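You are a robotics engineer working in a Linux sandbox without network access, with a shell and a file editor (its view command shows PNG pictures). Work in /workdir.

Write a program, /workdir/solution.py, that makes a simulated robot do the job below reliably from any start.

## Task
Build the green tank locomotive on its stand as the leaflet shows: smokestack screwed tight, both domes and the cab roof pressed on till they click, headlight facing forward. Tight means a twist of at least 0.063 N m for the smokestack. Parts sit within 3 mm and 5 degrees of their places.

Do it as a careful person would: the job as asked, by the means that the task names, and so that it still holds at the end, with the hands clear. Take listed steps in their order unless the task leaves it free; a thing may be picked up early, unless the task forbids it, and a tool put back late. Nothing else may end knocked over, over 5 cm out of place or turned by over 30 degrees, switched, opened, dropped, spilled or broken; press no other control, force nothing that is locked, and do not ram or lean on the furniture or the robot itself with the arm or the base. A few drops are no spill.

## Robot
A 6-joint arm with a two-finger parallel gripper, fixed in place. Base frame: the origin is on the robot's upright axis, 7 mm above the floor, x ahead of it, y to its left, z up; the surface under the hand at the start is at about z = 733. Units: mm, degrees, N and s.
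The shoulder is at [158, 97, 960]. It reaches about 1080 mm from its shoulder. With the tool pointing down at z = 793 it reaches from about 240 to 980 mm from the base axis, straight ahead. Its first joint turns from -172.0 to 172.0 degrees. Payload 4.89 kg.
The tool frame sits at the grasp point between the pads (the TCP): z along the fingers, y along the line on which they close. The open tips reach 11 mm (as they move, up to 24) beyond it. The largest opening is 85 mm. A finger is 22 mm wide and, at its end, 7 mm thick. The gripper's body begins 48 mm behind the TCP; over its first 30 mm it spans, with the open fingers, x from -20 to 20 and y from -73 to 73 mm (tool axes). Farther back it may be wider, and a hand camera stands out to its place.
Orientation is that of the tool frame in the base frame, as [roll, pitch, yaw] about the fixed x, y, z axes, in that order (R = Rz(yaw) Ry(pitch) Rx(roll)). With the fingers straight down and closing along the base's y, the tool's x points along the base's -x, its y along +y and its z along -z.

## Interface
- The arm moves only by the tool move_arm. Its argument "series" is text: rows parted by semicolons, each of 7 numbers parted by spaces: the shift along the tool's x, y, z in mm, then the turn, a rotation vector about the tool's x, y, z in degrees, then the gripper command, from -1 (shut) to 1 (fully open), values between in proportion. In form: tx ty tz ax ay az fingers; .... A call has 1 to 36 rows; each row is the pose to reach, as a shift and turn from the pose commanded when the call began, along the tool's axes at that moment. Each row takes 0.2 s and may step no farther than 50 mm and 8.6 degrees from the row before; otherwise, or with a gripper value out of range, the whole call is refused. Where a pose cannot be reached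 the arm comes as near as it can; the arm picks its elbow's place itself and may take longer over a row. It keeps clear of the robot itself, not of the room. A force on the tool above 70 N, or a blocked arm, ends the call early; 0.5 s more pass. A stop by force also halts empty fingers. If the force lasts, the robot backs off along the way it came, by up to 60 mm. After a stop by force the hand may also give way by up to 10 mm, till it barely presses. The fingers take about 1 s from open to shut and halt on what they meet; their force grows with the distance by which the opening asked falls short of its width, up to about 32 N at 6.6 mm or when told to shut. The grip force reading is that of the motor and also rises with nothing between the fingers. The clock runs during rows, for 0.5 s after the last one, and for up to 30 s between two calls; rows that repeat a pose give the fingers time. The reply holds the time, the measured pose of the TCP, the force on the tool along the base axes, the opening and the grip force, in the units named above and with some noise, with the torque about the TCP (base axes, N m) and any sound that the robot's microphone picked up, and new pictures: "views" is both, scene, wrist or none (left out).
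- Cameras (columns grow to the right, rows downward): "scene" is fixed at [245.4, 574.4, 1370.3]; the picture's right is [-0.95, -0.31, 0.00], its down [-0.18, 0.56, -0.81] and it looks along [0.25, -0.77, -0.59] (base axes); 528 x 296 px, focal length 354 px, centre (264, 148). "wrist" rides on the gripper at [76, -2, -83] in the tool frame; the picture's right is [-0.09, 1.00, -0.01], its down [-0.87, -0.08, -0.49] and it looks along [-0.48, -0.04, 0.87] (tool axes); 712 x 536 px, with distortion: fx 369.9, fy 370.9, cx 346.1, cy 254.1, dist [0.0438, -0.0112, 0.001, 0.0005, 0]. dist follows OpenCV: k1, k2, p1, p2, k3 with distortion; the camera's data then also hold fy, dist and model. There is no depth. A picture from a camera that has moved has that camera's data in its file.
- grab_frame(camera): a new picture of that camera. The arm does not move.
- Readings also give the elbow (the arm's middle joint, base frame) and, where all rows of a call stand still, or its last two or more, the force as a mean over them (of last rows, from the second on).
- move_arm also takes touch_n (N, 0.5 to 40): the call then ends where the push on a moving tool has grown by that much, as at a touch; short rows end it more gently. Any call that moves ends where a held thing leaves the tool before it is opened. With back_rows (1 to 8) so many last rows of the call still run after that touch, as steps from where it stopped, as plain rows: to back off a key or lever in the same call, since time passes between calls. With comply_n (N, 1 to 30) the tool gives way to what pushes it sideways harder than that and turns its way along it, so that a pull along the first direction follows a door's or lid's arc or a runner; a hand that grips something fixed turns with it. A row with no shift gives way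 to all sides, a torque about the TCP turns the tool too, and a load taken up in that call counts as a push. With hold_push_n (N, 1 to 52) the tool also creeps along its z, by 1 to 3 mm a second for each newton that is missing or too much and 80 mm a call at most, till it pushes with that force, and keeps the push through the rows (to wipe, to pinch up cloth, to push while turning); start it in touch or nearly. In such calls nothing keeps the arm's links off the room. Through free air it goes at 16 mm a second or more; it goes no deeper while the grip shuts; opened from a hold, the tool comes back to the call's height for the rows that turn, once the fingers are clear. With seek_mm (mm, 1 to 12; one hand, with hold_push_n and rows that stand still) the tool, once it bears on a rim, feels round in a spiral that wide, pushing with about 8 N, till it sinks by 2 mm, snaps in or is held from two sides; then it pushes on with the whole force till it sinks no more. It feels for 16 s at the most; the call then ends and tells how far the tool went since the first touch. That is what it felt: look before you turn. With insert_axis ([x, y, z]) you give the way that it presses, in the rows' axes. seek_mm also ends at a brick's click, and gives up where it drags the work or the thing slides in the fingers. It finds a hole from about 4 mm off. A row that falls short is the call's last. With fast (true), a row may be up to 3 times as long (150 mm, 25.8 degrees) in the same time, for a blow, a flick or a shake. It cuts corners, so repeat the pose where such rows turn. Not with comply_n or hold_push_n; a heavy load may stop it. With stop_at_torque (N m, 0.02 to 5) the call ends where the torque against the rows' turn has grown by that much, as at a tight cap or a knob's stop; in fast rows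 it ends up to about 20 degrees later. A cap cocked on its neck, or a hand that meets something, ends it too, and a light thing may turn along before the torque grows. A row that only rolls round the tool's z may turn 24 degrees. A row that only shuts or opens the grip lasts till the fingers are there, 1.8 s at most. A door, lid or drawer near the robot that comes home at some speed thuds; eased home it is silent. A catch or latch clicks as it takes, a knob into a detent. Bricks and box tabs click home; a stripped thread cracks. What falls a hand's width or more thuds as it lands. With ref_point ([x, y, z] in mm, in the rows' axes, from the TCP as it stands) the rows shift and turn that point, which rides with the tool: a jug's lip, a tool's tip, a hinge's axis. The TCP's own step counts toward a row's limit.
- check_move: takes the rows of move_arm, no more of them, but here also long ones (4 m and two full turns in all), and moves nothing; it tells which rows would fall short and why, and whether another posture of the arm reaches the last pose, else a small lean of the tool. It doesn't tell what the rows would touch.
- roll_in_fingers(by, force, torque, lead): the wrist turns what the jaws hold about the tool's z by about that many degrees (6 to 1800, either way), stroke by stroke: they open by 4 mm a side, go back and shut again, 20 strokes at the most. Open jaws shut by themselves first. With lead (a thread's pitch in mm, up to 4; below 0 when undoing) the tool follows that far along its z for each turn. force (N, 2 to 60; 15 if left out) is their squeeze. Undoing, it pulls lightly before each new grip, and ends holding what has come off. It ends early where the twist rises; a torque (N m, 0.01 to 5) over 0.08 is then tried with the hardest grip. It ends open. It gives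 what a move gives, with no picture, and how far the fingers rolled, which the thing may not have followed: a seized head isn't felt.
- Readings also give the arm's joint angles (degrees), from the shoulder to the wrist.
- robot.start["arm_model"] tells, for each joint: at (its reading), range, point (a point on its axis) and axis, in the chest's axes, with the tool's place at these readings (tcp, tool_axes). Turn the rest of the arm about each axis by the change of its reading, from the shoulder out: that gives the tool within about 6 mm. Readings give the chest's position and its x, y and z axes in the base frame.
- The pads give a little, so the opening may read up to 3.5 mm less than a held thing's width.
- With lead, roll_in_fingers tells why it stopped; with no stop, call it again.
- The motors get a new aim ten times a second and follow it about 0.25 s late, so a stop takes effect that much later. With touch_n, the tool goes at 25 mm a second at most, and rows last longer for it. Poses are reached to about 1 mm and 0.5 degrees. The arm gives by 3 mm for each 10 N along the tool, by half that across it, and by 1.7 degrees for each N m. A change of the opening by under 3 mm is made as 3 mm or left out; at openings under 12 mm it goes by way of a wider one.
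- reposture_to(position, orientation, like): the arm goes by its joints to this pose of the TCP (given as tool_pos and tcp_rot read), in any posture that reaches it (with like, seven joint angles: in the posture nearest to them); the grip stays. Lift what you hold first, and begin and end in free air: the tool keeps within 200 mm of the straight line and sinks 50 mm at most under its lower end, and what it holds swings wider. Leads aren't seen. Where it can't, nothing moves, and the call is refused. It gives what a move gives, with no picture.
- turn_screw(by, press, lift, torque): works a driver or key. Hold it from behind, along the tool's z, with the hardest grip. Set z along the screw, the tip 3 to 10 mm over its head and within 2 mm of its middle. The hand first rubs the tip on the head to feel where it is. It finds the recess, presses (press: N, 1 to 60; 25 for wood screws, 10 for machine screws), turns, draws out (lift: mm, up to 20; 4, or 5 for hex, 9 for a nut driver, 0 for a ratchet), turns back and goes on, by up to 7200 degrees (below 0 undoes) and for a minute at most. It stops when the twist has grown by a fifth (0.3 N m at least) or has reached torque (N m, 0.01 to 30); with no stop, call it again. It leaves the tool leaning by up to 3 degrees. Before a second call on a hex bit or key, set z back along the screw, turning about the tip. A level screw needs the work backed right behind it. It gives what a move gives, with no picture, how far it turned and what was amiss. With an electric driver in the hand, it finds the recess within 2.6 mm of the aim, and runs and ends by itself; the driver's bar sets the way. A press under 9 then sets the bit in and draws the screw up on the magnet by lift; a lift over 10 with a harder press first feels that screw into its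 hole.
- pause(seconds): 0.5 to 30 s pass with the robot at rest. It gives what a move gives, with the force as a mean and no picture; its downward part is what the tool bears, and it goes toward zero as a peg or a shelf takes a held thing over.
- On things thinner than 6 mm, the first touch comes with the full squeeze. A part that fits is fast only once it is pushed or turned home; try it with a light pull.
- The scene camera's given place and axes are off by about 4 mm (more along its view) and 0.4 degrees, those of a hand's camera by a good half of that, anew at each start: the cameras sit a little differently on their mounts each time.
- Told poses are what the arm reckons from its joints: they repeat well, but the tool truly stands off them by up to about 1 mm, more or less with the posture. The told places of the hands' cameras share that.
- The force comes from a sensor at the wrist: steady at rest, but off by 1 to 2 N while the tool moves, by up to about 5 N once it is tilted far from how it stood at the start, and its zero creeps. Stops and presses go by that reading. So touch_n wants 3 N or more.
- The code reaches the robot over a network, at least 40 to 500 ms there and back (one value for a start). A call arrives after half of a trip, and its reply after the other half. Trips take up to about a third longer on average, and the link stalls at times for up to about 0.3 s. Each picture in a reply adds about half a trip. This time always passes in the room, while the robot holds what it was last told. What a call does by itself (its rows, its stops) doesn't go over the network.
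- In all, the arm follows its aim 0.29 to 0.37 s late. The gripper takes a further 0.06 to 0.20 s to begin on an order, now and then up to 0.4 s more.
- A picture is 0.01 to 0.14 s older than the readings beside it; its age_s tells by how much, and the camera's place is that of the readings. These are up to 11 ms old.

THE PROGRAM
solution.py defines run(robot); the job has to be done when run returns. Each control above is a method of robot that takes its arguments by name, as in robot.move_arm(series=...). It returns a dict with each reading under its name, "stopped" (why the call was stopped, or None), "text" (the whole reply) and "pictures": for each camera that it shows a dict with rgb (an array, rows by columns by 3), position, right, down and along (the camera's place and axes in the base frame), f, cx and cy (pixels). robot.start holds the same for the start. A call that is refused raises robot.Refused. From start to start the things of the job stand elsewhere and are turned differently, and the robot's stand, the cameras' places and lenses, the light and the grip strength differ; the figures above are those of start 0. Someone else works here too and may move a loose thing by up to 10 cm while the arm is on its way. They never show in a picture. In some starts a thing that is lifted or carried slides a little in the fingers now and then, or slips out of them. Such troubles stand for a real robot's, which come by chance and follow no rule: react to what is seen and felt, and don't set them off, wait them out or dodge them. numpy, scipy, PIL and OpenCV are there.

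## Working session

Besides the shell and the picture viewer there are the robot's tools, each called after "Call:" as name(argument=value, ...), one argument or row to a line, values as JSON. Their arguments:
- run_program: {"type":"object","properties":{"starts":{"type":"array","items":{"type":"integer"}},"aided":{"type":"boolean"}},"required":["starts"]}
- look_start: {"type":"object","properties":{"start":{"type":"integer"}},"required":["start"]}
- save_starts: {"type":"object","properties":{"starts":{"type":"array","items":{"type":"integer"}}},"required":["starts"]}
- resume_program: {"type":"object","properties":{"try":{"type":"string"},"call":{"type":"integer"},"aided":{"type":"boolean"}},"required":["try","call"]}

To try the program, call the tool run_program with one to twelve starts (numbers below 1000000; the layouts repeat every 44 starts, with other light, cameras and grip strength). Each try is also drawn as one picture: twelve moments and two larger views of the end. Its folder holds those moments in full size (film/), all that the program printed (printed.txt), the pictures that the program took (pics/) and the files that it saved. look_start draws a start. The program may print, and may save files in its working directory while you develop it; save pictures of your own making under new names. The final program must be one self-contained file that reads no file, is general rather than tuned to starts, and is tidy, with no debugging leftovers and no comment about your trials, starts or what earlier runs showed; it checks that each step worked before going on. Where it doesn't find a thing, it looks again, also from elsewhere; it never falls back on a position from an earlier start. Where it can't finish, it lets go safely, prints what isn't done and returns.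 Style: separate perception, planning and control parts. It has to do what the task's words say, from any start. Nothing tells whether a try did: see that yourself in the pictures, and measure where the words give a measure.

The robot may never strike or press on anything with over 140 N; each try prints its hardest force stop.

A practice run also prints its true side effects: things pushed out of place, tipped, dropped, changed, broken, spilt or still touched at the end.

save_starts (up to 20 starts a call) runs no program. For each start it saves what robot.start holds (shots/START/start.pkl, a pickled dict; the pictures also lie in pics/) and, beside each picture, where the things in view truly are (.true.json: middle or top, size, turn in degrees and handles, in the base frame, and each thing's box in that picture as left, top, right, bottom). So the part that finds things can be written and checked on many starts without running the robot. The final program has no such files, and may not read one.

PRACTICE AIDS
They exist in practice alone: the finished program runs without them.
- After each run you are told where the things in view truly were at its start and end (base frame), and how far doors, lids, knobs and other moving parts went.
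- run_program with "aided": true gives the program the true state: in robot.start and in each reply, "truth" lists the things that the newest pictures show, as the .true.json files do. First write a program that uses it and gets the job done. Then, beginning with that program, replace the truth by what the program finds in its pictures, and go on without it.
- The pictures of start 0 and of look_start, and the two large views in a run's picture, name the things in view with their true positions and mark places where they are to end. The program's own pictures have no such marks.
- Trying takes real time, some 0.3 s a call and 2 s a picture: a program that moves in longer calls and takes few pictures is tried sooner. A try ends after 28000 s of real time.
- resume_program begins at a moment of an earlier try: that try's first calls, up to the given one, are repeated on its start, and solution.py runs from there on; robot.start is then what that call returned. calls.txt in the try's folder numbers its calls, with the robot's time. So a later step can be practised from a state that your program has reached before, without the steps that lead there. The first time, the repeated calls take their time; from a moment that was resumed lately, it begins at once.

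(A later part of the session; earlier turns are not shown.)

```bash
cd /workdir && cat src/70_control.py src/45_tracking.py dev/record.py dev/build.py
```

```text
# ======================================================================================
# Control: moving the arm and the fingers
# ======================================================================================

class Setback(Exception):
    """A step did not work out; the job takes a new look and tries again."""


class Arm:
    """Turns poses into rows for the robot and keeps its newest readings."""

    ROW_MM, ROW_DEGREES, ROWS = 42.0, 7.6, 36

    def __init__(self, robot, kinematics):
        self.robot, self.kinematics = robot, kinematics
        self.opening = FULL_OPENING
        self.reading = robot.start
        self.sounds = []

    @property
    def tool(self):
        return tool_pose(self.reading)

    @property
    def width(self):
        return self.reading["width"]

    @property
    def force(self):
        return np.array(self.reading["ft_force"])

    @property
    def holding(self):
        """Whether something keeps the fingers from closing as far as they were told."""
        return self.width > self.opening + 2.5

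    def heard(self, *words):
        return any(word in sound for sound in self.sounds for word in words)

    def series(self, targets):
        """Rows from the measured pose, so that each move makes up for the last one's error."""
        back, rows, previous = inverse(self.tool), [], np.zeros(3)
        grip = float(np.clip(2 * self.opening / FULL_OPENING - 1, -1, 1))
        for step in back @ np.array(targets):
            short = turn_vector(step[:3, :3])
            previous = min((short, short - 360 * unit(short)), key=lambda v: np.linalg.norm(v - previous))
            rows.append(" ".join(f"{v:.3f}" for v in (*step[:3, 3], *previous, grip)))
        return ";".join(rows)

    def call(self, control, **arguments):
        try:
            self.reading = control(**arguments)
        except self.robot.Refused as refusal:
            raise Setback(f"the robot refused a move ({refusal})") from refusal
        self.sounds.append(str(self.reading.get("heard", "")))
        return self.reading

    def send(self, targets, look=False, **options):
        return self.call(self.robot.move_arm, series=self.series(targets), views="wrist" if look else "none", **options)

    def leg(self, a, b, pace=1.0, settle=True):
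        """Rows from a to b, slowing down at the end if the tool is to come to rest there."""
        fine = [self.kinematics.between(a, b, share) for share in np.linspace(0, 1, 9)]
        steps = np.array([gap(p, q) for p, q in zip(fine, fine[1:])]).max(axis=0) * 8
        rows = max(steps[0] / self.ROW_MM, steps[1] / self.ROW_DEGREES) / pace
        weights = np.ones(max(1, math.ceil(rows)))
        if settle and rows * pace > 0.3:
            weights = np.append(np.ones(max(1, math.ceil(rows - 0.5))), [0.4, 0.1])
        return [self.kinematics.between(a, b, s) for s in np.cumsum(weights) / weights.sum()]

    def rows(self, waypoints, pace=1.0):
        stops = [self.tool, *waypoints]
        return [row for a, b in zip(stops, stops[1:]) for row in self.leg(a, b, pace)]

    def can_follow(self, waypoints):
        """Ask the robot whether it would reach every pose on the way."""
        rows = self.rows(waypoints)
        rows = rows[::-1][::math.ceil(len(rows) / self.ROWS)][::-1]
        try:
            return "short" not in self.robot.check_move(series=self.series(rows))["text"]
        except self.robot.Refused:
            return False

    def follow(self, waypoints, pace=1.0, look=False):
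        """Move through free air; a stop or a pose out of reach is a setback."""
        rows = self.rows(waypoints, pace) + [waypoints[-1]]
        while rows:
            count = len(rows) if len(rows) <= self.ROWS else min(self.ROWS - 1, len(rows) - 5)
            batch, rows = rows[:count], rows[count:]
            reply = self.send(batch + batch[-1:] * bool(rows), look and not rows)
            distance, angle = gap(self.tool, batch[-1])
            if reply["stopped"] or distance > 8 or angle > 2.5:
                raise Setback(f"the arm fell short of its aim ({reply['stopped']})")
            if rows:
                rows = self.leg(self.tool, rows[0], settle=False) + rows[1:]
        return self.reading

    def rest(self, rows=1, look=False, **options):
        return self.send([self.tool] * rows, look, **options)

    def grip(self, opening, look=False):
        self.opening = opening
        return self.rest(3, look)

    def settle(self, target, distance=0.35, angle=0.3):
        """Come down to a pose exactly. The arm ignores small steps, so each try takes a run-up in all axes."""
        if gap(self.tool, target)[0] > 20 or gap(self.tool, target)[1] > 4:
            self.follow([target], pace=0.5)
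        for _ in range(4):
            error = step_between(self.tool, target)
            if np.linalg.norm(error[:2]) < distance and np.degrees(np.linalg.norm(error[3:])) < angle:
                return
            run_up = nudged(target, np.append((2.6, 2.6, 6), np.radians((1.3, 1.3, 1.3))), target[:3, 3])
            if self.send([run_up] * 3 + [shift(z=z) @ target for z in (6, 6, 4, 2, 0, 0)])["stopped"]:
                raise Setback(f"the arm was stopped ({self.reading['stopped']})")
            distance, angle = 1.2 * distance, 1.2 * angle

    def slide(self, travel, touch, careful=0.0, look=False):
        """Move straight, the last careful mm slowly, until the push has grown by touch N. Tells whether it did."""
        start, length = self.tool, float(np.linalg.norm(travel))
        brisk = max(length - careful, 0)
        marks = np.linspace(0, brisk, min(math.ceil(brisk / 4.5), self.ROWS // 2) + 1)[1:]
        slow = min(math.ceil((length - brisk) / 1.4), self.ROWS - 1 - len(marks))
        marks = [*marks, *np.linspace(brisk, length, slow + 1)[1:], length]
        return bool(self.send([shift(*unit(travel) * mark) @ start for mark in marks], look, touch_n=touch)["stopped"])

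    def seek(self, width, push):
        """Feel round for the hole under what the hand holds, and push it down into that."""
        return self.rest(3, seek_mm=width, hold_push_n=push, insert_axis=[round(-v, 4) for v in self.tool[2, :3].tolist()])

    def roll(self, degrees, torque, lead):
        """Turn what stands between the fingers. Tells whether the twist rose to the torque."""
        reply = self.call(self.robot.roll_in_fingers, by=degrees, force=20, torque=torque, lead=lead)
        self.opening = self.width
        return "rose to the torque" in (reply["stopped"] or "")
# ======================================================================================
# Perception: keeping track of the parts on the table, in the hand and on the model
# ======================================================================================

def look_over(site, views, centre, half, doubted=None):
    """Bring the list of loose parts up to date round a centre; a doubted one is sought anew."""
    search = Search(site, views)
    for thing in (thing for thing in site.loose if thing is not doubted):
        if (np.linalg.norm(thing.centre - centre) < max(half) + thing.body.radius
                and any(view.shows(thing.centre) for view in views)):
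            thing = search.refine(thing.kind, [Belief(thing.frame, (1.5, 1.5, 0.4, 0.7, 0.7, 3))])
        if thing.merit > 0.7 * LEAST_MERIT:
            search.accept(thing)
    site.loose = search.run(site.wanted, centre, half)


def find_again(site, part, view):
    """A loose part's exact pose from a close view; None if it no longer lies there."""
    others = placed(thing for thing in site.model + site.loose if thing is not part)
    frame = fit_edges(part.body, Belief(part.frame, (1.5, 1.5, 0.3, 0.7, 0.7, 2)), [view], (2, 1.2, 0.8), others)
    return frame if edge_support(part.body, frame, [view], others)[0] > 0.42 else None


def find_in_hand(load, view, spread):
    """A held part's pose in the tool's frame, allowing that it has slid, and its edges' support."""
    body, frame, axes = load.body, view.tool @ load.frame, view.tool[:3, :3]
    still = fit_edges(body, Belief(frame, spread, axes), [view], (1.2, 0.8, 0.6))
    most = np.array([4, 8, min(20, 500 / body.radius)])
    slides = np.array(list(itertools.product(*(np.linspace(-1, 1, n) for n in (9, 29, 21)))))
    pads = view.tool @ shift(z=tip_reach(view.opening) - 8)
    rivals = pads @ poses(slides[:, :2] * most[:2] @ (X, Z), slides[:, 2:] * most[2] * Y) @ inverse(pads) @ still
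    scores = edge_scores(body, still, rivals, view, 7) - 0.06 * np.linalg.norm(slides, axis=1)
    slid = fit_edges(body, Belief(rivals[scores.argmax()], (0.4, 0.2, 0.4, 0.5, 1, 0.5), axes), [view], (1, 0.6))
    supports = [edge_support(body, fit, [view])[0] for fit in (still, slid)]
    log('  hand', step_between(load.frame, inverse(view.tool) @ still, body.centre) * (1, 1, 1, 57, 57, 57), step_between(load.frame, inverse(view.tool) @ slid, body.centre) * (1, 1, 1, 57, 57, 57), tuple(supports))  #DEV
    chosen = int(supports[1] > supports[0] + 0.1)
    shot(view, body, (still, slid)[chosen], 'hand' + ' SLID' * chosen)  #DEV
    return inverse(view.tool) @ (still, slid)[chosen], supports[chosen]


def find_host(site, seat, load, view):
    """The pose of what a seat is on, as seen from the hand that hovers over it."""
    host = site.host(seat)
    others = [*placed(thing for thing in site.model if thing is not host), (load.body, view.tool @ load.frame)]
    spread = (0.4, 0.4, 0.15, 0.1, 0.1, 0.2) if host is site.stand else (0.5, 0.6, 0.15, 0.2, 0.15, 0.8)
    frame = fit_edges(host.body, Belief(host.frame, spread, host.frame[:3, :3]), [view], (2, 1.3, 0.8), others)
    log('  host', step_between(host.frame, frame) * (1, 1, 1, 57, 57, 57), edge_support(host.body, frame, [view], others))  #DEV
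    return frame


def is_seated(site, seat, views):
    """Whether some views show a seat's part in its place."""
    body, place = site.bodies[seat.kind], site.place(seat)
    others = placed(thing for thing in site.model if thing is not site.built.get(seat))
    expected = shift(z=0 if seat in site.built else seat.proud) @ place
    frame = fit_edges(body, Belief(expected, (0.7, 0.7, 0.4, 1, 1, 1.5)), views, (2, 1.2, 0.8), others)
    support, length = edge_support(body, frame, views, others)
    distance, angle = gap(expected, frame)
    log('  seated', seat.name, distance, angle, support, length); shot(views[-1], body, frame, 'seated', others)  #DEV
    return support > 0.5 and length > 40 and distance < 2.5 and angle < 4.5
import pickle as _pk, time as _tm, traceback as _tb
_LOG=open('log.txt','w'); _REC=open('rec.pkl','wb'); _T0=_tm.time(); np.set_printoptions(precision=2,suppress=True,linewidth=200)
def log(*a): print(*a,file=_LOG,flush=True)
class Recorder:
    def __init__(s,robot):
        s.robot=robot; s.Refused=robot.Refused; s.n=0; s.start=robot.start; s.save('start',{},robot.start)
    def save(s,name,kw,r):
        q=dict(r)
        if q.get('pictures'): q['pictures']={c:{k:v for k,v in p.items() if k!='rgb'} for c,p in q['pictures'].items()}
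        _pk.dump((s.n,name,kw,q),_REC); _REC.flush()
    def __getattr__(s,name):
        def call(**kw):
            s.n+=1
            try: r=getattr(s.robot,name)(**kw)
            except s.Refused as e:
                s.save(name,kw,{'refused':str(e)}); log(s.n,'REFUSED',name,e); raise
            s.save(name,kw,r); return r
        return call
_SHOTS=[]
def log(*a): print(*[round(float(v),2) if isinstance(v,(float,np.floating)) else np.array(v) if isinstance(v,tuple) else v for v in a],file=_LOG,flush=True)
def shot(view,body,frame,tag,others=(),n=200):
    im=(255*(view.rgb[:,:,::-1]/255)**0.75).astype(np.uint8)
    p=view.pixels(carry(frame,body.corners)); p=np.clip(p,0,view.size); c=(p.min(0)+p.max(0))/2; z=n/((p.max(0)-p.min(0)).max()*1.2+40)
    A=np.array([[z,0,n/2-c[0]*z],[0,z,n/2-c[1]*z]]); im=np.ascontiguousarray(cv2.warpAffine(im,A,(n,n),flags=cv2.INTER_AREA))
    o=Outline(view,body,frame,3,others)
    if len(o.points):
        for p,w in list(zip(o.pixels@A[:,:2].T+A[:,2],o.residuals(frame,1)[3]))[::2]: cv2.circle(im,tuple((p*8).astype(int)),4,(255,255,0) if w>0.25 else (0,0,255),-1,cv2.LINE_AA,3)
    cv2.putText(im,f'{_ROBOT.n} {tag}',(2,12),0,0.45,(255,0,255),1); _SHOTS.append(im)
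def _sheets():
    for k in range(0,len(_SHOTS),48):
        L=_SHOTS[k:k+48]; L=L+[L[0]*0]*(-len(L)%8); cv2.imwrite(f'sheet{k//48}.jpg',np.vstack([np.hstack(L[i:i+8]) for i in range(0,len(L),8)]))
_run=run
def run(robot):
    global _ROBOT
    _ROBOT=Recorder(robot)
    try: _run(_ROBOT)
    except Exception: log(_tb.format_exc()); print(_tb.format_exc()[-600:])
    finally: _sheets(); log('END',_ROBOT.n,_tm.time()-_T0)
import glob as _gl
_K={k.name:k for k in LARGEST_FIRST}; _S={s.name:s for s in LEAFLET}
_build,_explore,_init=Job.build,Job.explore,Job.__init__
def _b(self,seat):
    s=self.site
    _pk.dump(dict(t=self.arm.reading['time_s'],C=self.correction,bearing=self.bearing,F=s.stand.frame,scale=s.scale,L=s.leaflet.frame,opening=self.arm.opening,start=self.first,
        loose=[(t.kind.name,t.frame,t.merit) for t in s.loose],built=[(k.name,t.frame) for k,t in s.built.items()],mat=s.mat,wood=s.wood,pos=self.arm.reading['tool_pos']),open(f'state_{self.robot.n}.pkl','wb'))
    return _build(self,seat)
def _i(self,robot):
    self.state=None; self.first={k:v for k,v in robot.start.items() if k!='pictures'}
    if robot.start['time_s']>0:
        for f in sorted(_gl.glob('/workdir/runs/*/state_*.pkl'))[::-1]:
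            d=_pk.load(open(f,'rb'))
            if abs(d['t']-robot.start['time_s'])<3 and np.allclose(d['pos'],robot.start['tool_pos'],atol=1.5): self.state=d; break
        real=robot.start; robot.start=self.first=self.state['start']; _init(self,robot); self.arm.reading=robot.start=real
    else:
        self.first['pictures']={c:{k:v for k,v in p.items() if k!='rgb'} for c,p in robot.start['pictures'].items()}; _init(self,robot)
def _e(self):
    d=self.state
    if d is None: return _explore(self)
    s=Site(d['F'],d['scale'],Thing(Body([box(PAPER, LEAFLET_HALF, (-LEAFLET_HEIGHT, 0), (-4, 0))], spacing=8),d['L'],slack=4)); s.mat,s.wood=d['mat'],d['wood']
    s.loose=[Thing(s.bodies[_K[n]],f,_K[n],1.5,m) for n,f,m in d['loose']]; s.built={_S[n]:Thing(s.bodies[_S[n].kind],f,_S[n].kind) for n,f in d['built']}
    self.planner.site=self.site=s; self.planner.floor=s.table; self.correction=d['C']; self.bearing=d['bearing']; self.arm.opening=d['opening']
Job.build,Job.explore,Job.__init__=_b,_e,_i
"""python dev/build.py [extra.py ...]: concatenate src (and dev extras) into solution.py"""
import glob,sys
def source(extras=()):
    return '\n\n'.join(open(f).read() for f in sorted(glob.glob('/workdir/src/*.py'))+list(extras))
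if __name__=='__main__':
    s=source(sys.argv[1:])
    if not sys.argv[1:]: s=''.join(l for l in s.splitlines(True) if '#DEV' not in l)
    compile(s,'solution.py','exec'); open('/workdir/solution.py','w').write(s); print(len(s.splitlines()),'lines')
```

```bash
cd /workdir && cat src/55_planning.py src/25_hand.py src/50_kinematics.py
```

```text
# ======================================================================================
# Planning: free ways, viewpoints and grasps
# ======================================================================================

HOUSING_RADIUS = 62.0
MOST_LEAN = 62.0
TALLEST_PART = 50.0
WORK_BOXES = np.array([[(-900, -900, -900), (900, 900, 58)], [(-120, -40, 0), (120, 40, 120)]])


def box_distances(boxes, points):
    """Each point's distance from the nearest of some boxes, along the axis that parts them most."""
    return np.maximum(boxes[:, :1] - points, points - boxes[:, 1:]).max(axis=2).min(axis=0)


def box_corners(boxes):
    return np.concatenate([boxes[:, ends, range(3)] for ends in itertools.product((0, 1), repeat=3)])


def alike(kind):
    """The turns of a part that leave it looking and fitting the same."""
    spins = np.arange(0, 360, 15) if kind.spin == 1 else [0]
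    return np.array([turned(Z, 360 * k / kind.turns) @ turned(Y, spin)
                     for k in range(kind.turns) for spin in spins])


@cache
def holds(kind, scale):
    """All ways to hold a part: the tool's poses in the part's frame, the widths and the costs."""
    options = []
    for grip in kind.grips:
        closing, width = AXES[grip.axis], 2 * grip.half[grip.axis] * scale
        patch = scale * np.array(list(itertools.product(np.linspace(-1, 1, 7), repeat=3))) * grip.half
        leans = [0] if grip.axis == kind.spin else np.add.outer((0, 90, 180, 270), (0, 15, 30, 36, 54, 60, 75)).flat
        for side, lean in itertools.product((closing, -closing)[:1 + (kind.turns == 1 or grip.axis == 2)], leans):
            along = turn(closing, lean) @ (X if grip.axis == 2 else -Z)
            rotation = np.column_stack([np.cross(side, along), side, along])
            across, _, deep = (patch @ rotation).T
            for aside, short in itertools.product((0, 4, -4, 7, -7, 10, -10), (0, 1.5, 3, 5, 7, 9)):
                tip = min(deep.max() + 3.5, 12) - short
                covered = np.mean(ramp(PAD_HALF - abs(across - aside), 0, 2.5) * ramp(tip - deep, 0.3, 2.8))
                if covered > 0.27:
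                    centre = scale * np.array(grip.centre) + rotation @ (aside, 0, tip - tip_reach(width))
                    options.append((pose(rotation, centre), width,
                                    grip.cost + 6 * (1 - covered) + 0.15 * (abs(aside) + short)))
    return [np.array(column) for column in zip(*options)]


@dataclass
class Stance:
    """The hand at a part: the tool's pose, the part's pose and how far the fingers may open."""
    cost: float = np.inf
    tool: np.ndarray = None
    part: np.ndarray = None
    opening: float = None


@dataclass
class Transfer:
    """One hold that suits both the place where a part lies and the place where it is to go."""
    width: float
    take: Stance
    leave: Stance


class Planner:
    """Finds poses and ways for the hand that keep clear of all that is known."""

    def __init__(self, start):
        self.kinematics = Kinematics(start)
        self.mount = inverse(tool_pose(start)) @ camera_pose(start["pictures"]["wrist"])
        self.site = None
        self.floor = NOMINAL_SURFACE + 70

    def gaps(self, boxes, frame, things, mirror=False):
        """The distance from some boxes in a frame to each thing, where that is short, and to the floor."""
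        back = inverse(frame)

        def distances(points):
            local = carry(back, points)
            local[:, 1] = abs(local[:, 1]) if mirror else local[:, 1]
            return box_distances(boxes, local)

        corners = box_corners(boxes)
        corners = carry(frame, np.vstack([corners, corners * (1, -1, 1)]) if mirror else corners)
        gaps = [corners[:, 2].min() - self.floor]
        for thing in things:
            least = max(corners[:, 2].min() - thing.corners[:, 2].max(),
                        distances(thing.centre[None])[0] - thing.body.radius)
            if least < 20:
                least = min(distances(carry(thing.frame, thing.body.wire)).min(),
                            thing.body.distance(carry(inverse(thing.frame), corners)).min())
            gaps.append(least - thing.slack)
        return np.array(gaps)

    def hand_gaps(self, tool, opening, things):
        return self.gaps(hand_boxes(opening), tool, things, mirror=True)

    def arm_fits(self, tool, spare=8.0):
        """Whether the arm reaches a pose, with its wrist above the work and clear of the leaflet."""
        if not self.kinematics.reaches(tool, spare):
            return False
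        if self.site is None:
            return True
        housings, leaflet = self.kinematics.solve(tool)[1], self.site.leaflet
        local = self.site.on_board(housings)[0]
        return bool(box_distances(WORK_BOXES, local).min() > HOUSING_RADIUS + spare
                    and abs(local[:, 0]).max() < BOARD_HALF[0] + 138 - spare
                    and leaflet.body.distance(carry(inverse(leaflet.frame), housings)).min() > HOUSING_RADIUS + 7 + spare)

    def room(self, tool, opening, load=None):
        """The gaps round the hand and its load, a Thing whose frame is given in the tool's."""
        things = self.site.things if self.site else []
        gaps = self.hand_gaps(tool, opening, things)
        return gaps if load is None else np.minimum(gaps, self.gaps(load.body.bounds, tool @ load.frame, things))

    def clearance(self, tool, opening):
        return self.room(tool, opening).min() if self.arm_fits(tool) else -np.inf

    def sees(self, tool, point, margin=6.0):
        """Whether the hand's camera has a free line of sight to within a margin of a point."""
        eye = carry(tool, self.mount[:3, 3])
        things = [self.site.leaflet, *self.site.model] if self.site else []
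        return all(thing.body.cast(carry(inverse(thing.frame), eye), unit([point - eye]) @ thing.frame[:3, :3])[0][0]
                   > np.linalg.norm(point - eye) - margin for thing in things)

    def routes(self, start, end, opening, load=None):
        """Lists of waypoints from start to end, the shortest first.

        Away from their ends they pass above any loose part, wherever it may have been put.
        """
        ends = [(tool, self.room(tool, opening, load) - 1) for tool in (start, end)]
        overhead = self.site.stand.frame[2, 3] + TALLEST_PART - self.floor if self.site else 0
        cramped = not self.arm_fits(start)

        def free(a, b):
            distance, roll = gap(a, b)[0], abs(self.kinematics.roll(a) - self.kinematics.roll(b))
            count = math.ceil(max(distance / 15, roll / 8, angle_between(a[:3, 2], b[:3, 2]) / 4, 1))
            for share in np.arange(1, count + 1) / count:
                tool = self.kinematics.between(a, b, share)
                room = self.room(tool, opening, load)
                ways = [(np.linalg.norm(tool[:2, 3] - at[:2, 3]), gaps) for at, gaps in ends]
                if (room.min() < min(12, *(0.7 * gaps.min() + 0.3 * way + min(gaps.min(), 0) for way, gaps in ways))
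                        or room[0] < min(overhead, *(gaps[0] + way for way, gaps in ways))
                        or not (self.arm_fits(tool, spare=2) or cramped and gap(tool, start)[0] < 100)):
                    return False
            return True

        if free(start, end):
            yield [end]
        low, high = sorted((start[2, 3], end[2, 3]))
        front = self.site.stand.frame[:3, 1] if self.site else -unit(end[:3, 3] * (1, 1, 0))
        heights = [low + rise for rise in (40, 90) if low + rise < high - 20] + [high + rise for rise in (0, 35, 80, 140)]
        for aside, height in itertools.product((0, 70, -70, 140), heights):
            over = [shift(*(front * aside + Z * max(0, height - tool[2, 3]))) @ tool for tool in (start, end)]
            way = [start, *over, end]
            if all(free(*way[k:k + 2]) for k in (1, 0, 2)):
                yield [b for a, b in zip(way, way[1:]) if max(gap(a, b)) > 0.01]

    def viewpoint(self, target, distance, bearing, slant):
        """The tool's pose for a look at target along a bearing, slanted from straight down."""
        ray = self.mount[:3, :3] @ unit((0, -0.22, 1))
        rotation = turn(Z, bearing) @ DOWN @ turn(Y, math.degrees(math.atan2(-ray[0], ray[2])) - slant)
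        return pose(rotation, target - rotation @ (ray * distance + self.mount[:3, 3]))

    def viewpoints(self, target, distance, bearing, slant, margin):
        """Free poses that see to within a margin of the target: for that look, else for ones like it."""
        changes = itertools.product((0, 20, 45, 80, -30), (0, 25, -25, 60, -60, 100, -100, 180), (0, 15, -15, 30))
        for farther, swerve, lean in sorted(changes, key=lambda c: abs(c[0]) + abs(c[1]) + 2 * abs(c[2])):
            tool = self.viewpoint(target, distance + farther, bearing + swerve, slant + lean)
            if self.clearance(tool, FULL_OPENING) > 10 and self.sees(tool, target, margin):
                yield tool

    def stance(self, body, frames, hold, width, things, roll, most_lean, limit):
        """The best way, under a cost limit, to have the hand at a part that may lie in several frames."""
        tools = frames @ hold
        leans = np.degrees(np.arccos(np.clip(-tools[:, 2, 2], -1, 1)))
        options = sorted((0.08 * leans[k] + 0.006 * abs(self.kinematics.roll(tools[k]) - roll), k)
                         for k in np.flatnonzero(leans <= most_lean))
        best = Stance(limit)
        softness = np.array([1.0] + [1.0 + 2 * thing.slack for thing in things])
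        for cost, k in options:
            if cost >= best.cost:
                break
            tool = tools[k]
            if not (self.arm_fits(tool) and self.arm_fits(shift(z=50) @ tool) and self.arm_fits(tool @ shift(z=-45))):
                continue
            shut = self.hand_gaps(tool, width, things)
            if shut.min() < 0.7:
                continue
            cost += 0 if self.sees(tool, carry(frames[k], body.centre)) else 2
            for margin, price in ((16, 0), (8, 0.8)):
                gaps = np.minimum(shut, self.hand_gaps(tool, width + margin, things))
                total = cost + price + 4 * np.exp(-np.maximum(gaps, 0) / softness).sum()
                if (gaps.min() > 0.7 and total < best.cost
                        and self.hand_gaps(tool, width + margin, [Thing(body, frames[k])])[1] > 1):
                    best = Stance(total, tool, frames[k], width + margin)
        return best if best.tool is not None else None

    def transfer(self, part, goals, tool, most_lean=MOST_LEAN):
        """The best hold for bringing a part to one of several frames; None if no hold suits both."""
        frames = part.frame @ alike(part.kind)
        options, widths, costs = holds(part.kind, self.site.scale)
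        leans = [np.degrees(np.arccos(np.clip(-(side[:, 2, :3] @ options[:, :3, 2].T).min(axis=0), -1, 1)))
                 for side in (frames, goals)]
        bounds = np.where((leans[0] <= MOST_LEAN) & (leans[1] <= most_lean), costs + 0.08 * sum(leans), np.inf)
        things = [thing for thing in self.site.things if thing is not part]
        best, least = None, 40.0
        for tried, k in enumerate(np.argsort(bounds)):
            if bounds[k] >= least or tried > (400 if best is None else 40):
                break
            take = self.stance(part.body, frames, options[k], widths[k], things, self.kinematics.roll(tool),
                               MOST_LEAN, least - costs[k] - 0.08 * leans[1][k])
            leave = take and self.stance(part.body, goals, options[k], widths[k], things,
                                         self.kinematics.roll(take.tool), most_lean, least - costs[k] - take.cost)
            if leave:
                best, least = Transfer(widths[k], take, leave), costs[k] + take.cost + leave.cost
        return best

    def free_spots(self, part):
        """A few points in the most open stretches of the board."""
        site = self.site
        spots = grid(np.arange(-330, 331, 15), np.arange(-45, 170, 15), 0).reshape(-1, 3)
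        spots = carry(site.stand.frame, spots * site.scale)
        crowd = np.vstack([carry(thing.frame, thing.body.wire) for thing in site.things if thing is not part])
        room = cKDTree(crowd[:, :2]).query(spots[:, :2])[0] - part.body.radius
        reach = np.linalg.norm((spots - self.kinematics.origin)[:, :2], axis=1)
        worth = np.minimum(room, 60) - 0.03 * np.linalg.norm(spots - part.centre, axis=1) - 0.06 * abs(reach - 540)
        for _ in range(6):
            spot = spots[worth.argmax()]
            worth[np.linalg.norm(spots - spot, axis=1) < 60] = -np.inf
            yield spot

    def can_right(self, body, frame):
        """Whether the hand has room to come, leaning, from the top of a part that lies on its side."""
        tool = pose(turn(Z, heading(frame[:3, 2])) @ DOWN @ turn(Y, 57), carry(frame, body.centre))
        return self.clearance(tool @ shift(z=-45), 40) > 3

    def places(self, part, ups):
        return np.array([shift(*spot) @ turned(Z, angle) @ resting(part.body, up)
                         for spot in self.free_spots(part) for angle in range(0, 360, 30) for up in ups])

    def regrasp(self, part, tool):
        """A transfer to an open spot: upright if that can be done, else so that it can be righted there."""
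        plan = self.transfer(part, self.places(part, [Z]), tool)
        if plan is None:
            sides = [place @ alike(part.kind)[::max(1, part.kind.turns // 4)]
                     for place in self.places(part, [up for up in part.kind.rests if not up[2]])
                     if self.can_right(part.body, place)]
            plan = self.transfer(part, np.concatenate(sides), tool) if sides else None
        return plan

    def way_out(self, load, width, tool):
        """A stance for putting down what the hand holds, upright if possible; or None."""
        part = Thing(load.body, tool @ load.frame, load.kind)
        for up in (Z, *load.kind.rests):
            turns = alike(load.kind) if load.kind.spin == 1 or up is not Z else np.eye(4)[None]
            frames = (self.places(part, [up])[:, None] @ turns).reshape(-1, 4, 4)
            stance = self.stance(load.body, shift(z=1) @ frames, inverse(load.frame), width, self.site.things,
                                 self.kinematics.roll(tool), MOST_LEAN, 40)
            if stance:
                return stance
        return None

    def above(self, point, opening, tool):
        """Upright poses of the tool at a point, those with the most room and the least turning first."""
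        tools = [pose(turn(Z, angle) @ DOWN, point) for angle in range(0, 360, 15)]
        costs = [0.01 * abs(self.kinematics.roll(option) - self.kinematics.roll(tool))
                 - min(self.clearance(option, opening), 8) for option in tools]
        return [tools[k] for k in np.argsort(costs) if np.isfinite(costs[k])]
# ======================================================================================
# The hand's shape, in the tool's frame
# ======================================================================================

FULL_OPENING = 85.0
PAD_HALF = 11.0
DOWN = np.diag([-1.0, 1.0, -1.0])


def tip_reach(opening):
    """How far the fingertips stand beyond the TCP; they swing forward as they close."""
    return math.sqrt(57.5 ** 2 - (opening / 2 - 5.7) ** 2) - 33.0


def hand_boxes(opening):
    """Low and high corners of boxes round the hand's half at y > 0, from the fingertip back."""
    y, tip = opening / 2, tip_reach(opening)
    return np.array([
        [(-PAD_HALF, y, tip - 38), (PAD_HALF, y + 8, tip)],
        [(-PAD_HALF, y, tip - 38), (PAD_HALF, y + 14, tip - 10)],
        [(-14, y + 6, tip - 45), (14, y + 24, tip - 25)],
        [(-20, y + 1, -64), (20, y + 32, tip - 38)],
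        [(-20, max(0, y - 12), -64), (20, y + 32, tip - 48)],
        [(-20, 0, -96), (20, max(68, y + 32), -52)],
        [(-38, 0, -96), (38, 44, -76)],
        [(-44, 0, -230), (44, 44, -96)],
        [(38, 0, -135), (108, 34, -58)]])


def hand_body(opening):
    """As much of the hand as its own camera sees."""
    solids = [box(BLACK, *zip(low - 0.4, high + 0.4)) for low, high in hand_boxes(opening)[:-2]]
    return Body(mirrored(1, *solids))
# ======================================================================================
# Planning: the arm's kinematics
# ======================================================================================

class Kinematics:
    """Closed-form inverse kinematics for the elbow-up posture, from the robot's arm model."""

    def __init__(self, start):
        model = start["arm_model"]
        point, axis = np.array(model["point"]), np.array(model["axis"])
        side, tcp = axis[1], np.array(model["tcp"])

        def planar(v):
            return float(np.linalg.norm(v - (v @ side) * side))

        self.origin = point[0] + start["chest position"]
        self.upper, self.fore = planar(point[3] - point[1]), planar(point[4] - point[3])
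        self.offset = float((point[5] - point[0]) @ side)
        self.fore_offset = float((point[4] - point[0]) @ side)
        self.link = abs(float((tcp - point[5]) @ axis[5]))
        self.hand = float((tcp - point[5]) @ axis[6])
        self.low, self.high = np.array(model["range"]).T

    def wrist_axes(self, position, along):
        """Wrist centre, first joint, the arm plane's normal and the last link's direction."""
        centre = position - self.hand * along
        x, y = (centre - self.origin)[:2]
        first = math.atan2(y, x) - math.asin(min(1.0, self.offset / max(math.hypot(x, y), 1.0)))
        side = np.array([-math.sin(first), math.cos(first), 0.0])
        link = np.array([-along[2] * side[1], along[2] * side[0],
                         along[0] * side[1] - along[1] * side[0]])
        return centre, first, side, link / max(math.sqrt(link @ link), 1e-9)

    def solve(self, tool):
        """Joint angles and the centres of the wrist's housings; None if out of reach."""
        along = tool[:3, 2]
        centre, first, side, link = self.wrist_axes(tool[:3, 3], along)
        out = np.array([side[1], -side[0], 0.0])
        knuckle = centre - self.link * link
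        u, z = (knuckle - self.origin) @ out, knuckle[2] - self.origin[2]
        cosine = (u * u + z * z - self.upper ** 2 - self.fore ** 2) / (2 * self.upper * self.fore)
        if abs(cosine) >= 1:
            return None
        elbow = math.acos(cosine)
        shoulder = math.atan2(u, z) - math.atan2(self.fore * math.sin(elbow),
                                                 self.upper + self.fore * cosine)
        pitch = math.atan2(-link[2], link @ out)
        joints = np.degrees([first, shoulder, 0.0, elbow, shoulder + elbow - pitch,
                             math.acos(along @ side),
                             math.atan2(tool[:3, 1] @ link, -tool[:3, 0] @ link)])
        forearm_end = knuckle - (self.offset - self.fore_offset) * side
        return joints, np.array([centre, knuckle, forearm_end])

    def roll(self, tool):
        """The last joint's angle at a pose."""
        link = self.wrist_axes(tool[:3, 3], tool[:3, 2])[3]
        return math.degrees(math.atan2(tool[:3, 1] @ link, -tool[:3, 0] @ link))

    def reaches(self, tool, spare=5.0):
        """Whether a pose lies well within the joints' ranges, away from stretch and fold."""
        solution = self.solve(tool)
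        if solution is None:
            return False
        joints = solution[0]
        moving = self.high > self.low
        inside = (joints > self.low + spare) & (joints < self.high - spare)
        return bool(inside[moving].all() and 12 < joints[3] < 155 and joints[4] < 208
                    and 25 < joints[5] < 155)

    def between(self, a, b, share):
        """A pose on the straight way from a to b that keeps the last joint within its range."""
        position = a[:3, 3] + share * (b[:3, 3] - a[:3, 3])
        along = unit(a[:3, 2] + share * (b[:3, 2] - a[:3, 2]))
        roll = self.roll(a) + share * (self.roll(b) - self.roll(a))
        x = turn(along, roll) @ -self.wrist_axes(position, along)[3]
        return pose(np.column_stack([x, np.cross(along, x), along]), position)
```

Call:
run_program(
  starts=[2,16],
)

```text
start 2: the program ran to its end; ended at 1041 s after 348 calls; force stops 0; side effects: none; picture: runs/016_start2/film.png
truly, at the start (base frame, mm): red driving wheelset middle [507.0, -285.0, 772.0], turned -121.0 degrees; red driving wheelset middle [778.0, -72.0, 772.0], turned 146.0 degrees; red driving wheelset middle [730.0, -138.0, 772.0], turned -10.0 degrees; can motor middle [691.0, -77.0, 776.0], turned -88.0 degrees; cylinder block middle [626.0, -170.0, 768.0], turned 156.0 degrees; running board middle [552.0, -350.0, 769.0], turned 39.0 degrees; side tank middle [582.0, -237.0, 772.0], turned 6.0 degrees; side tank middle [731.0, -418.0, 772.0], turned 21.0 degrees; green boiler middle [618.0, -548.0, 781.0], turned 48.0 degrees; green cab middle [486.0, -660.0, 781.0], turned -35.0 degrees; coal bunker middle [449.0, -325.0, 771.0], turned 155.0 degrees; cab roof middle [391.0, -568.0, 766.0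], turned 142.0 degrees; smokestack middle [544.0, -208.0, 766.0], turned 123.0 degrees; brass steam dome middle [447.0, -509.0, 768.0], turned -178.0 degrees
truly, at the end (base frame, mm): cylinder block middle [674.0, -363.0, 795.0], turned 47.0 degrees; running board middle [626.0, -416.0, 805.0], turned -133.0 degrees; side tank middle [608.0, -401.0, 824.0], turned 45.0 degrees; side tank middle [642.0, -433.0, 824.0], turned 47.0 degrees; green boiler middle [644.0, -397.0, 833.0], turned -132.0 degrees; green cab middle [588.0, -457.0, 833.0], turned 47.0 degrees; coal bunker middle [567.0, -479.0, 823.0], turned -133.0 degrees; red headlight middle [682.0, -354.0, 855.0], turned -132.0 degrees; cab roof middle [588.0, -457.0, 859.0], turned -133.0 degrees; smokestack middle [670.0, -368.0, 860.0], turned 173.0 degrees; green sand dome middle [646.0, -395.0, 856.0], turned 77.0 degrees; brass steam dome middle [621.0, -422.0, 858.0], turned -174.0 degrees; locomotive frame stand middle [626.0, -415.0, 788.0], turned -133.0 degrees; tank locomotive kit board middle [590.0, -381.0, 756.0], turned -133.0 degrees; tank locomotive leaflet middle [871.0, -528.0, 882.0], turned -141.0 degrees
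Not done: the sand dome was not seen in its place at the end.

start 16: the program ran to its end; ended at 1098 s after 376 calls; force stops 0; side effects: none; picture: runs/016_start16/film.png
truly, at the start (base frame, mm): red driving wheelset middle [712.0, -17.0, 752.0], turned -59.0 degrees; red driving wheelset middle [824.0, -272.0, 743.0], turned -39.0 degrees; red driving wheelset middle [469.0, -73.0, 752.0], turned 62.0 degrees; can motor middle [544.0, 1.0, 755.0], turned 27.0 degrees; cylinder block middle [630.0, 35.0, 748.0], turned -157.0 degrees; running board middle [475.0, -189.0, 749.0], turned -131.0 degrees; side tank middle [796.0, -98.0, 751.0], turned 18.0 degrees; side tank middle [629.0, -134.0, 751.0], turned 154.0 degrees; green boiler middle [354.0, -184.0, 760.0], turned 43.0 degrees; green cab middle [298.0, -275.0, 760.0], turned -126.0 degrees; coal bunker middle [272.0, -606.0, 749.0], turned -87.0 degrees; red headlight middle [224.0, -534.0, 745.0], turned 139.0 degrees; cab roof middle [186.0, -360.0, 746.0], turned -121.0 degrees; smokestack middle [381.0, -558.0, 746.0], turned -140.0 degrees; green sand dome middle [440.0, -440.0, 746.0], turned -15.0 degrees; brass steam dome middle [477.0, -424.0, 747.0], turned 14.0 degrees
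truly, at the end (base frame, mm): cylinder block middle [540.0, -238.0, 773.0], turned -132.0 degrees; running board middle [496.0, -288.0, 783.0], turned -132.0 degrees; side tank middle [511.0, -304.0, 800.0], turned 49.0 degrees; side tank middle [478.0, -275.0, 800.0], turned -134.0 degrees; green boiler middle [512.0, -271.0, 809.0], turned -131.0 degrees; green cab middle [460.0, -329.0, 809.0], turned -132.0 degrees; coal bunker middle [442.0, -349.0, 800.0], turned 48.0 degrees; red headlight middle [548.0, -230.0, 830.0], turned -132.0 degrees; cab roof middle [460.0, -329.0, 833.0], turned -132.0 degrees; smokestack middle [536.0, -244.0, 834.0], turned -109.0 degrees; green sand dome middle [514.0, -269.0, 830.0], turned 1.0 degrees; brass steam dome middle [492.0, -295.0, 832.0], turned 24.0 degrees; locomotive frame stand middle [496.0, -289.0, 766.0], turned -132.0 degrees; tank locomotive kit board middle [461.0, -257.0, 737.0], turned -132.0 degrees; tank locomotive leaflet middle [637.0, -503.0, 863.0], turned -131.0 degrees
The locomotive is built.
```

```bash
cd /workdir && cut -c1-260 runs/016_start2/log.txt | head -150
```

```text
calibrated 1.0 [-1.05  3.13  0.41] 0.44
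found [('running board', 0.63), ('boiler', 0.57), ('cab roof', 0.61), ('cab', 0.5), ('side tank', 0.66), ('coal bunker', 0.76), ('cylinder block', 0.62), ('side tank', 0.68), ('steam dome', 0.85), ('wheelset', 0.56), ('wheelset', 0.54), ('motor', 0.62), ('sand
rear wheelset 0 call 28 48.4
  hunted [('running board', 0.63), ('boiler', 0.57), ('cab roof', 0.61), ('cab', 0.5), ('side tank', 0.66), ('coal bunker', 0.76), ('cylinder block', 0.62), ('side tank', 0.68), ('steam dome', 0.85), ('wheelset', 0.56), ('wheelset', 0.54), ('motor', 0.62), ('s
 located 0.57 [273.55 113.63  13.81] [-0. -0.  1.]
 plan 37.92 1.41 2.59 53.92 53.92 [-0.    0.   -1.    0.   -0.   13.46]
  grip 37.92 38.1 63.2 [-0.6 -0.8  1. ] [ 0.02 -0.51  0.04]
  hand [-0.16  0.32 -0.05  0.11 -0.    0.64] [-0.16  0.33 -0.07  0.14 -0.02  0.66] [0.66 0.66]
  hand [ 0.23 -0.33  0.11  0.1   0.01 -0.14] [-0.58 -0.33 -1.06  0.32  0.2  -0.44] [0.6  0.65]
  host [ 0.08 -0.11  0.33  0.01 -0.03 -0.01] [   0.63 2804.61]
  lowered [-0.06 -0.52  0.01 -0.19 -0.13  0.06] [-1.3 -0.7  1.8] []
  seated rear wheelset 0.64 0.88 0.73 271.13
middle wheelset 0 call 42 111.1
  hunted [('running board', 0.63), ('boiler', 0.57), ('cab roof', 0.61), ('cab', 0.5), ('side tank', 0.66), ('coal bunker', 0.76), ('cylinder block', 0.62), ('side tank', 0.68), ('steam dome', 0.85), ('wheelset', 0.54), ('motor', 0.67), ('sand dome', 0.89), ('
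 located 0.54 [355.93 121.35  13.71] [-0. -0.  1.]
 plan 37.92 0.54 2.49 53.92 53.92 [ 0.    0.   -1.    0.    0.   13.46]
  grip 37.92 38.1 63.6 [-1.   0.   0.7] [ 0.1  -0.14  0.19]
  hand [0.18 0.34 0.04 0.65 0.01 0.34] [0.18 0.35 0.06 0.71 0.01 0.32] [0.68 0.68]
  hand [ 0.05 -0.19 -0.08 -0.27  0.01 -0.15] [ 0.3  -0.21 -0.38 -0.43  0.1  -0.23] [0.59 0.59]
  host [ 0.08 -0.01 -0.01  0.11  0.01 -0.01] [   0.63 3559.19]
  lowered [-0.38  0.29  0.64 -0.32  0.11  0.18] [ 0.1 -0.6  1.2] []
  seated middle wheelset 0.4 0.81 0.75 277.08
front wheelset 0 call 59 160.4
  hunted [('running board', 0.63), ('boiler', 0.57), ('cab roof', 0.61), ('cab', 0.5), ('side tank', 0.66), ('coal bunker', 0.76), ('cylinder block', 0.62), ('side tank', 0.68), ('steam dome', 0.85), ('motor', 0.61), ('sand dome', 0.89), ('smokestack', 0.61), 
 located 0.53 [ 12.63 175.74  13.92] [-0.01 -0.02  1.  ]
 plan 37.92 1.83 2.21 53.92 53.92 [ 0.   -0.   -1.   -0.    0.   13.46]
  grip 37.92 38.1 64.0 [-0.3  0.5  1.6] [-0.38  0.12 -0.21]
  hand [-0.22  0.38  0.14  0.34  0.    0.21] [-1.16  0.42 -0.41  0.78 -3.99  0.27] [0.58 0.65]
  hand [ 0.05  0.02 -0.02  0.07 -0.    0.04] [-1.01 -0.02 -0.77  0.29  2.08 -0.11] [0.52 0.58]
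  host [ 0.04 -0.06 -0.1   0.12 -0.02 -0.02] [   0.62 2701.58]
  lowered [ 0.47  0.46  0.04 -0.09  0.09  0.13] [0.4 0.4 1.4] []
  seated front wheelset 0.35 0.77 0.75 271.17
cylinder block 0 call 75 204.8
  hunted [('running board', 0.73), ('boiler', 0.57), ('cab roof', 0.61), ('cab', 0.5), ('side tank', 0.72), ('coal bunker', 0.8), ('cylinder block', 0.62), ('side tank', 0.68), ('steam dome', 0.85), ('motor', 0.61), ('sand dome', 0.89), ('smokestack', 0.61), (
 located 0.67 [180.11 167.72   9.49] [ 0. -0.  1.]
 plan 56.88 2.77 0.75 72.88 72.88 [-0.  -0.  -1.   0.   0.  22.9]
  grip 56.88 56.8 57.6 [-0.3 -0.5  3.7] [0.24 0.16 0.33]
  hand [-0.12 -0.03 -0.05  0.09  0.29  0.2 ] [-0.1  -0.04 -0.07  0.11  0.37  0.26] [0.5 0.5]
  hand [ 0.   -0.04  0.08 -0.07  0.12  0.04] [-0.25 -0.14  0.44 -0.22  0.57  0.02] [0.47 0.48]
  host [-0.21  0.29 -0.19  0.06  0.05 -0.01] [   0.53 2082.48]
  lowered [-0.41  0.53  0.46 -0.12  0.11 -0.17] [-0.7 -0.3  1.1] []
  seated cylinder block 0.66 0.32 0.54 515.81
motor 0 call 93 259.5
  hunted [('running board', 0.73), ('boiler', 0.57), ('cab roof', 0.61), ('cab', 0.5), ('side tank', 0.63), ('coal bunker', 0.8), ('side tank', 0.68), ('steam dome', 0.85), ('motor', 0.61), ('sand dome', 0.89), ('smokestack', 0.61), ('headlight', 0.59)]
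 located 0.63 [291.92 184.03  17.62] [-0. -0.  1.]
 plan 15.57 0.15 0.38 31.57 31.57 [-0.    0.   -1.    0.    0.   39.43]
  grip 15.57 15.7 45.7 [-0.5  0.1  0.5] [-0.32  0.37  0.87]
  hand [-0.19  0.26  0.08  0.14  0.09  0.02] [-0.29  0.27  0.22  0.19  0.17  0.02] [0.71 0.71]
  hand [ 0.06 -0.03  0.05 -0.07  0.06  0.01] [ 0.09 -0.02  0.14 -0.13  0.36  0.05] [0.58 0.59]
  host [0.03 0.14 0.04 0.1  0.05 0.08] [   0.64 2482.1 ]
  lowered [0.15 0.05 0.12 0.05 0.12 0.14] [0.  0.4 1.3] []
  seated motor 1.75 1.04 0.63 289.9
running board 0 call 108 300.6
  hunted [('running board', 0.73), ('boiler', 0.57), ('cab roof', 0.61), ('cab', 0.5), ('side tank', 0.63), ('coal bunker', 0.8), ('side tank', 0.68), ('steam dome', 0.85), ('sand dome', 0.89), ('smokestack', 0.61), ('headlight', 0.59)]
 located 0.67 [-2.55 99.03 10.62] [-0.    0.01  1.  ]
 plan 57.87 1.1 1.07 73.87 73.87 [ 0.   -0.   -1.    0.    0.   24.08]
  grip 57.87 58.0 64.4 [-0.5 -0.6  1.1] [-0.44 -0.06 -0.21]
  hand [ 0.2   0.17  0.05 -0.7   0.   -0.13] [ 0.2   0.17  0.05 -0.75  0.   -0.13] [0.76 0.76]
  hand [ 0.15  0.07 -0.05 -0.02  0.18 -0.01] [ 0.16  0.07 -0.05 -0.03  0.18 -0.02] [0.75 0.75]
  host [ 0.21 -0.04 -0.05 -0.03  0.07  0.08] [  0.67 363.78]
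  lowered [ 0.33 -0.4   0.03  0.13  0.03 -0.09] [-0.1 -0.4  1.4] []
  seated running board 1.05 0.85 0.71 1651.43
left side tank 0 call 124 354.2
  hunted [('boiler', 0.54), ('cab roof', 0.61), ('cab', 0.5), ('side tank', 0.7), ('coal bunker', 0.7), ('side tank', 0.68), ('steam dome', 0.85), ('sand dome', 0.89), ('smokestack', 0.6), ('headlight', 0.59)]
 located 0.69 [100.26 154.08  14.08] [-0.  0.  1.]
 plan 55.88 1.07 0.32 71.88 71.88 [-0.   0.  -1.  -0.   0.  27.5]
  grip 55.88 56.0 63.9 [-1.3 -0.2  0.8] [ 0.09 -0.46  0.17]
  hand [-0.26  0.59  0.26  0.07  0.95 -0.02] [-0.38  0.62  0.43  0.1   1.07 -0.  ] [0.74 0.74]
  hand [-0.18 -0.16 -0.2   0.06  0.49  0.09] [-0.18 -0.2  -0.25  0.18  0.74  0.14] [0.62 0.62]
  host [ 0.35  0.13 -0.04  0.17  0.17  0.03] [   0.76 2017.82]
  lowered [-0.27 -0.37 -0.36  0.03  0.07 -0.14] [-0.3 -0.4  1.6] []
  seated left side tank 0.54 0.73 0.63 933.3
right side tank 0 call 143 405.6
  hunted [('boiler', 0.54), ('cab roof', 0.61), ('cab', 0.5), ('coal bunker', 0.7), ('side tank', 0.68), ('steam dome', 0.85), ('sand dome', 0.89), ('smokestack', 0.73), ('headlight', 0.59)]
 located 0.69 [ 69.8  -78.62  13.88] [-0.   -0.01  1.  ]
 plan 55.88 0.74 0.2 71.88 71.88 [ 0.   0.  -1.   0.   0.  27.5]
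  grip 55.88 56.0 63.5 [-0.4  0.3  2.3] [-0.45  0.13  0.37]
  hand [-0.62  0.37 -0.1   0.24  0.59  0.16] [-0.66  0.39 -0.05  0.26  0.64  0.18] [0.72 0.73]
  hand [-0.12  0.08 -0.09 -0.05  0.21  0.03] [-0.17  0.1  -0.03 -0.09  0.31  0.02] [0.65 0.65]
  host [0.18 0.24 0.13 0.   0.11 0.03] [   0.65 2439.49]
  lowered [ 0.39 -0.75 -0.6   0.11  0.25  0.23] [-0.4 -0.1  1.5] []
  seated right side tank 1.33 3.28 0.72 918.8
boiler 0 call 161 452.6
  hunted [('boiler', 0.54), ('cab roof', 0.61), ('cab', 0.5), ('coal bunker', 0.7), ('steam dome', 0.85), ('sand dome', 0.89), ('smokestack', 0.73), ('headlight', 0.59)]
 located 0.51 [-102.21  -84.05   22.91] [-0.   -0.01  1.  ]
 plan 33.53 1.29 1.17 49.53 49.53 [-0.    0.   -1.   14.97  0.   39.88]
  grip 33.53 32.8 64.7 [-0.8  0.2  1.3] [0.11 0.43 0.16]
  hand [-0.23  0.46 -0.1  -0.13 -0.35 -0.03] [-0.22  0.53 -0.14 -0.33 -0.37 -0.01] [0.63 0.63]
  hand [-0.15 -0.45 -0.43 -0.27  0.24  0.07] [-0.08 -0.48 -0.59 -0.32  0.31  0.06] [0.68 0.68]
  host [-0.02 -0.07 -0.03  0.   -0.02  0.03] [  0.8  443.58]
  lowered [ 0.04  0.19  0.27  0.16 -0.03  0.2 ] [-0.1 -0.1 -1.6] []
  seated boiler 0.52 0.34 0.7 1641.23
cab 0 call 178 506.1
  hunted [('cab roof', 0.61), ('cab', 0.5), ('coal bunker', 0.7), ('steam dome', 0.85), ('sand dome', 0.89), ('smokestack', 0.73), ('headlight', 0.59)]
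 located 0.48 [-275.58  -64.33   22.8 ] [ 0.01 -0.01  1.  ]
 plan 55.88 0.51 0.41 71.88 71.88 [-0.   -0.   -1.    0.    0.   43.47]
  grip 55.88 56.0 63.5 [-0.9  0.1  1.9] [-0.02 -0.53  0.14]
  hand [ 0.53 -0.06 -0.17  0.88  1.21  0.22] [ 0.45 -0.06 -0.02  1.25  1.32  0.38] [0.54 0.55]
  hand [-0.09 -0.01  0.09  0.15  0.15  0.25] [-1.4   0.35  0.19 -0.57 -2.05 -0.15] [0.51 0.56]
  host [ 0.1  -0.08 -0.   -0.02 -0.03  0.01] [  0.77 632.67]
  lowered [ 0.3  -0.89 35.63 -0.02 -0.01  0.18] [-0.1 -0.2  2. ] []
  lowered [ 0.2  -1.09 35.63 -0.01 -0.29  0.17] [0.3 0.1 2.2] []
  lowered [-0.4  -0.89  0.33 -1.45  0.49  0.17] [-1.  -0.9  1.8] ['stopped in row 3: it sank and bears again, or is held from two sides; the commanded pose is now the measured one']
  seated cab 0.42 0.84 0.53 1470.29
coal bunker 0 call 197 559.4
  hunted [('cab roof', 0.61), ('coal bunker', 0.7), ('steam dome', 0.85), ('sand dome', 0.93), ('smokestack', 0.73), ('headlight', 0.59)]
 located 0.75 [-55.   191.03  11.94] [-0. -0.  1.]
 plan 51.89 0.53 0.94 67.89 67.89 [-0.    0.   -1.   -4.    0.   30.79]
  grip 51.89 52.1 64.3 [-0.3  0.2  1.6] [-0.04 -0.21 -0.1 ]
  hand [-0.19  0.51  0.17  0.14 -0.64  0.17] [-0.28  0.6   0.28  0.18 -0.72  0.22] [0.63 0.63]
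  hand [-0.16 -0.01 -0.29  0.01  0.37  0.1 ] [ 0.05  0.02 -0.67  0.18  2.23  0.2 ] [0.52 0.62]
  host [ 0.27  0.4   0.1   0.   -0.05 -0.03] [  0.64 726.98]
  lowered [ 0.07  0.26 -0.33 -0.17  0.09  0.12] [ 0.5 -0.5  1.8] []
  seated coal bunker 0.22 0.33 0.55 389.51
smokestack 0 call 216 614.8
  hunted [('cab roof', 0.61), ('steam dome', 0.85), ('sand dome', 0.93), ('smokestack', 0.73), ('headlight', 0.59)]
 located 0.75 [ 98.84 200.92   6.88] [0.99 0.01 0.11]
 regrasp 15.97 4.65 3.03 31.97 31.97 [  0.59   0.    -0.81 -18.31   0.    29.76]
  grip 15.97 16.0 48.4 [ 0.1 -1.3  0.9] [ 0.08 -0.12 -0.54]
  hand [ 0.13  0.28  0.2   0.61  0.26 -1.86] [-0.63  0.3   1.45  0.75  1.93 -1.99] [0.69 0.72]
  hand [-0.19 -0.17 -0.16 -0.04 -0.09  0.02] [-0.26 -0.32 -0.27  0.01 -0.85 -0.03] [0.59 0.63]
  set down -0.26
  hunted [('cab roof', 0.61), ('steam dome', 0.85), ('sand dome', 0.93), ('headlight', 0.59), ('smokestack', 1.0)]
 located 0.77 [-15.53 120.26  11.7 ] [ 0. -0.  1.]
 plan 15.97 0.1 0.27 31.97 31.97 [-0.   -0.   -1.    0.    0.   31.93]
  grip 15.97 15.7 48.4 [-0.9 -0.3  1.3] [ 0.41 -0.14 -0.81]
  hand [-0.32 -0.03  0.06  0.25  0.23  0.13] [-0.41 -0.04  0.19  0.32  0.27  0.15] [0.8  0.81]
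  hand [ 0.12 -0.02  0.11 -0.01 -0.12  0.  ] [ 0.1  -0.02  0.17 -0.01 -0.15  0.  ] [0.72 0.72]
  host [-0.11  0.73 -0.    0.14  0.06  0.34] [  0.48 544.31]
  lowered [ 0.06 -0.28 -0.33 -0.07  0.04 -0.12] [-0.7  0.5  1.6] []
  seated smokestack 0.42 0.34 0.65 284.39
  rolled None 970.0 -1.23 
  rolled the twist at the wrist rose to the torque asked for 19.0 -1.13 
sand dome 0 call 255 802.5
  hunted [('cab roof', 0.61), ('steam dome', 0.85), ('sand dome', 0.93), ('headlight', 0.59)]
 located 0.93 [-243.66   17.57    7.59] [-0. -0.  1.]
 plan 15.97 1.13 0.74 31.97 31.97 [-0.   -0.   -1.    0.    0.   26.45]
  grip 15.97 16.0 65.3 [-0.8 -0.6  1.9] [-0.07 -0.11  0.54]
  hand [-0.21  0.48  0.05 -0.   -0.26  0.03] [-0.28  0.54  0.15  0.02 -0.47  0.03] [0.83 0.84]
  hand [-0.06 -0.04 -0.03 -0.01 -0.01  0.  ] [-1.15 -0.06  1.13 -0.03 -1.96 -0.  ] [0.61 0.65]
  host [ 0.52 -0.26  0.08 -0.14 -0.09  0.94] [  0.59 866.  ]
  lowered [ 0.49 -0.19 -0.05 -0.25  0.09  0.18] [-0.7 -0.5  2.7] []
  seated sand dome 0.64 0.29 0.57 95.67
  pressed [-2.8  2.4 15.9] True -0.51
steam dome 0 call 281 867.3
  hunted [('cab roof', 0.63), ('steam dome', 0.85), ('headlight', 0.59)]
 located 0.86 [-190.94   67.22    9.71] [ 0. -0.  1.]
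 plan 18.96 0.42 0.49 34.96 34.96 [-0.   -0.   -1.    0.    0.   26.77]
  grip 18.96 18.5 52.4 [-0.3 -0.7  1.2] [-0.04  0.07 -0.05]
  hand [ 0.    0.21  0.18  0.04 -0.58 -0.03] [-0.11  0.25  0.55  0.08 -4.28 -0.03] [0.82 0.86]
```

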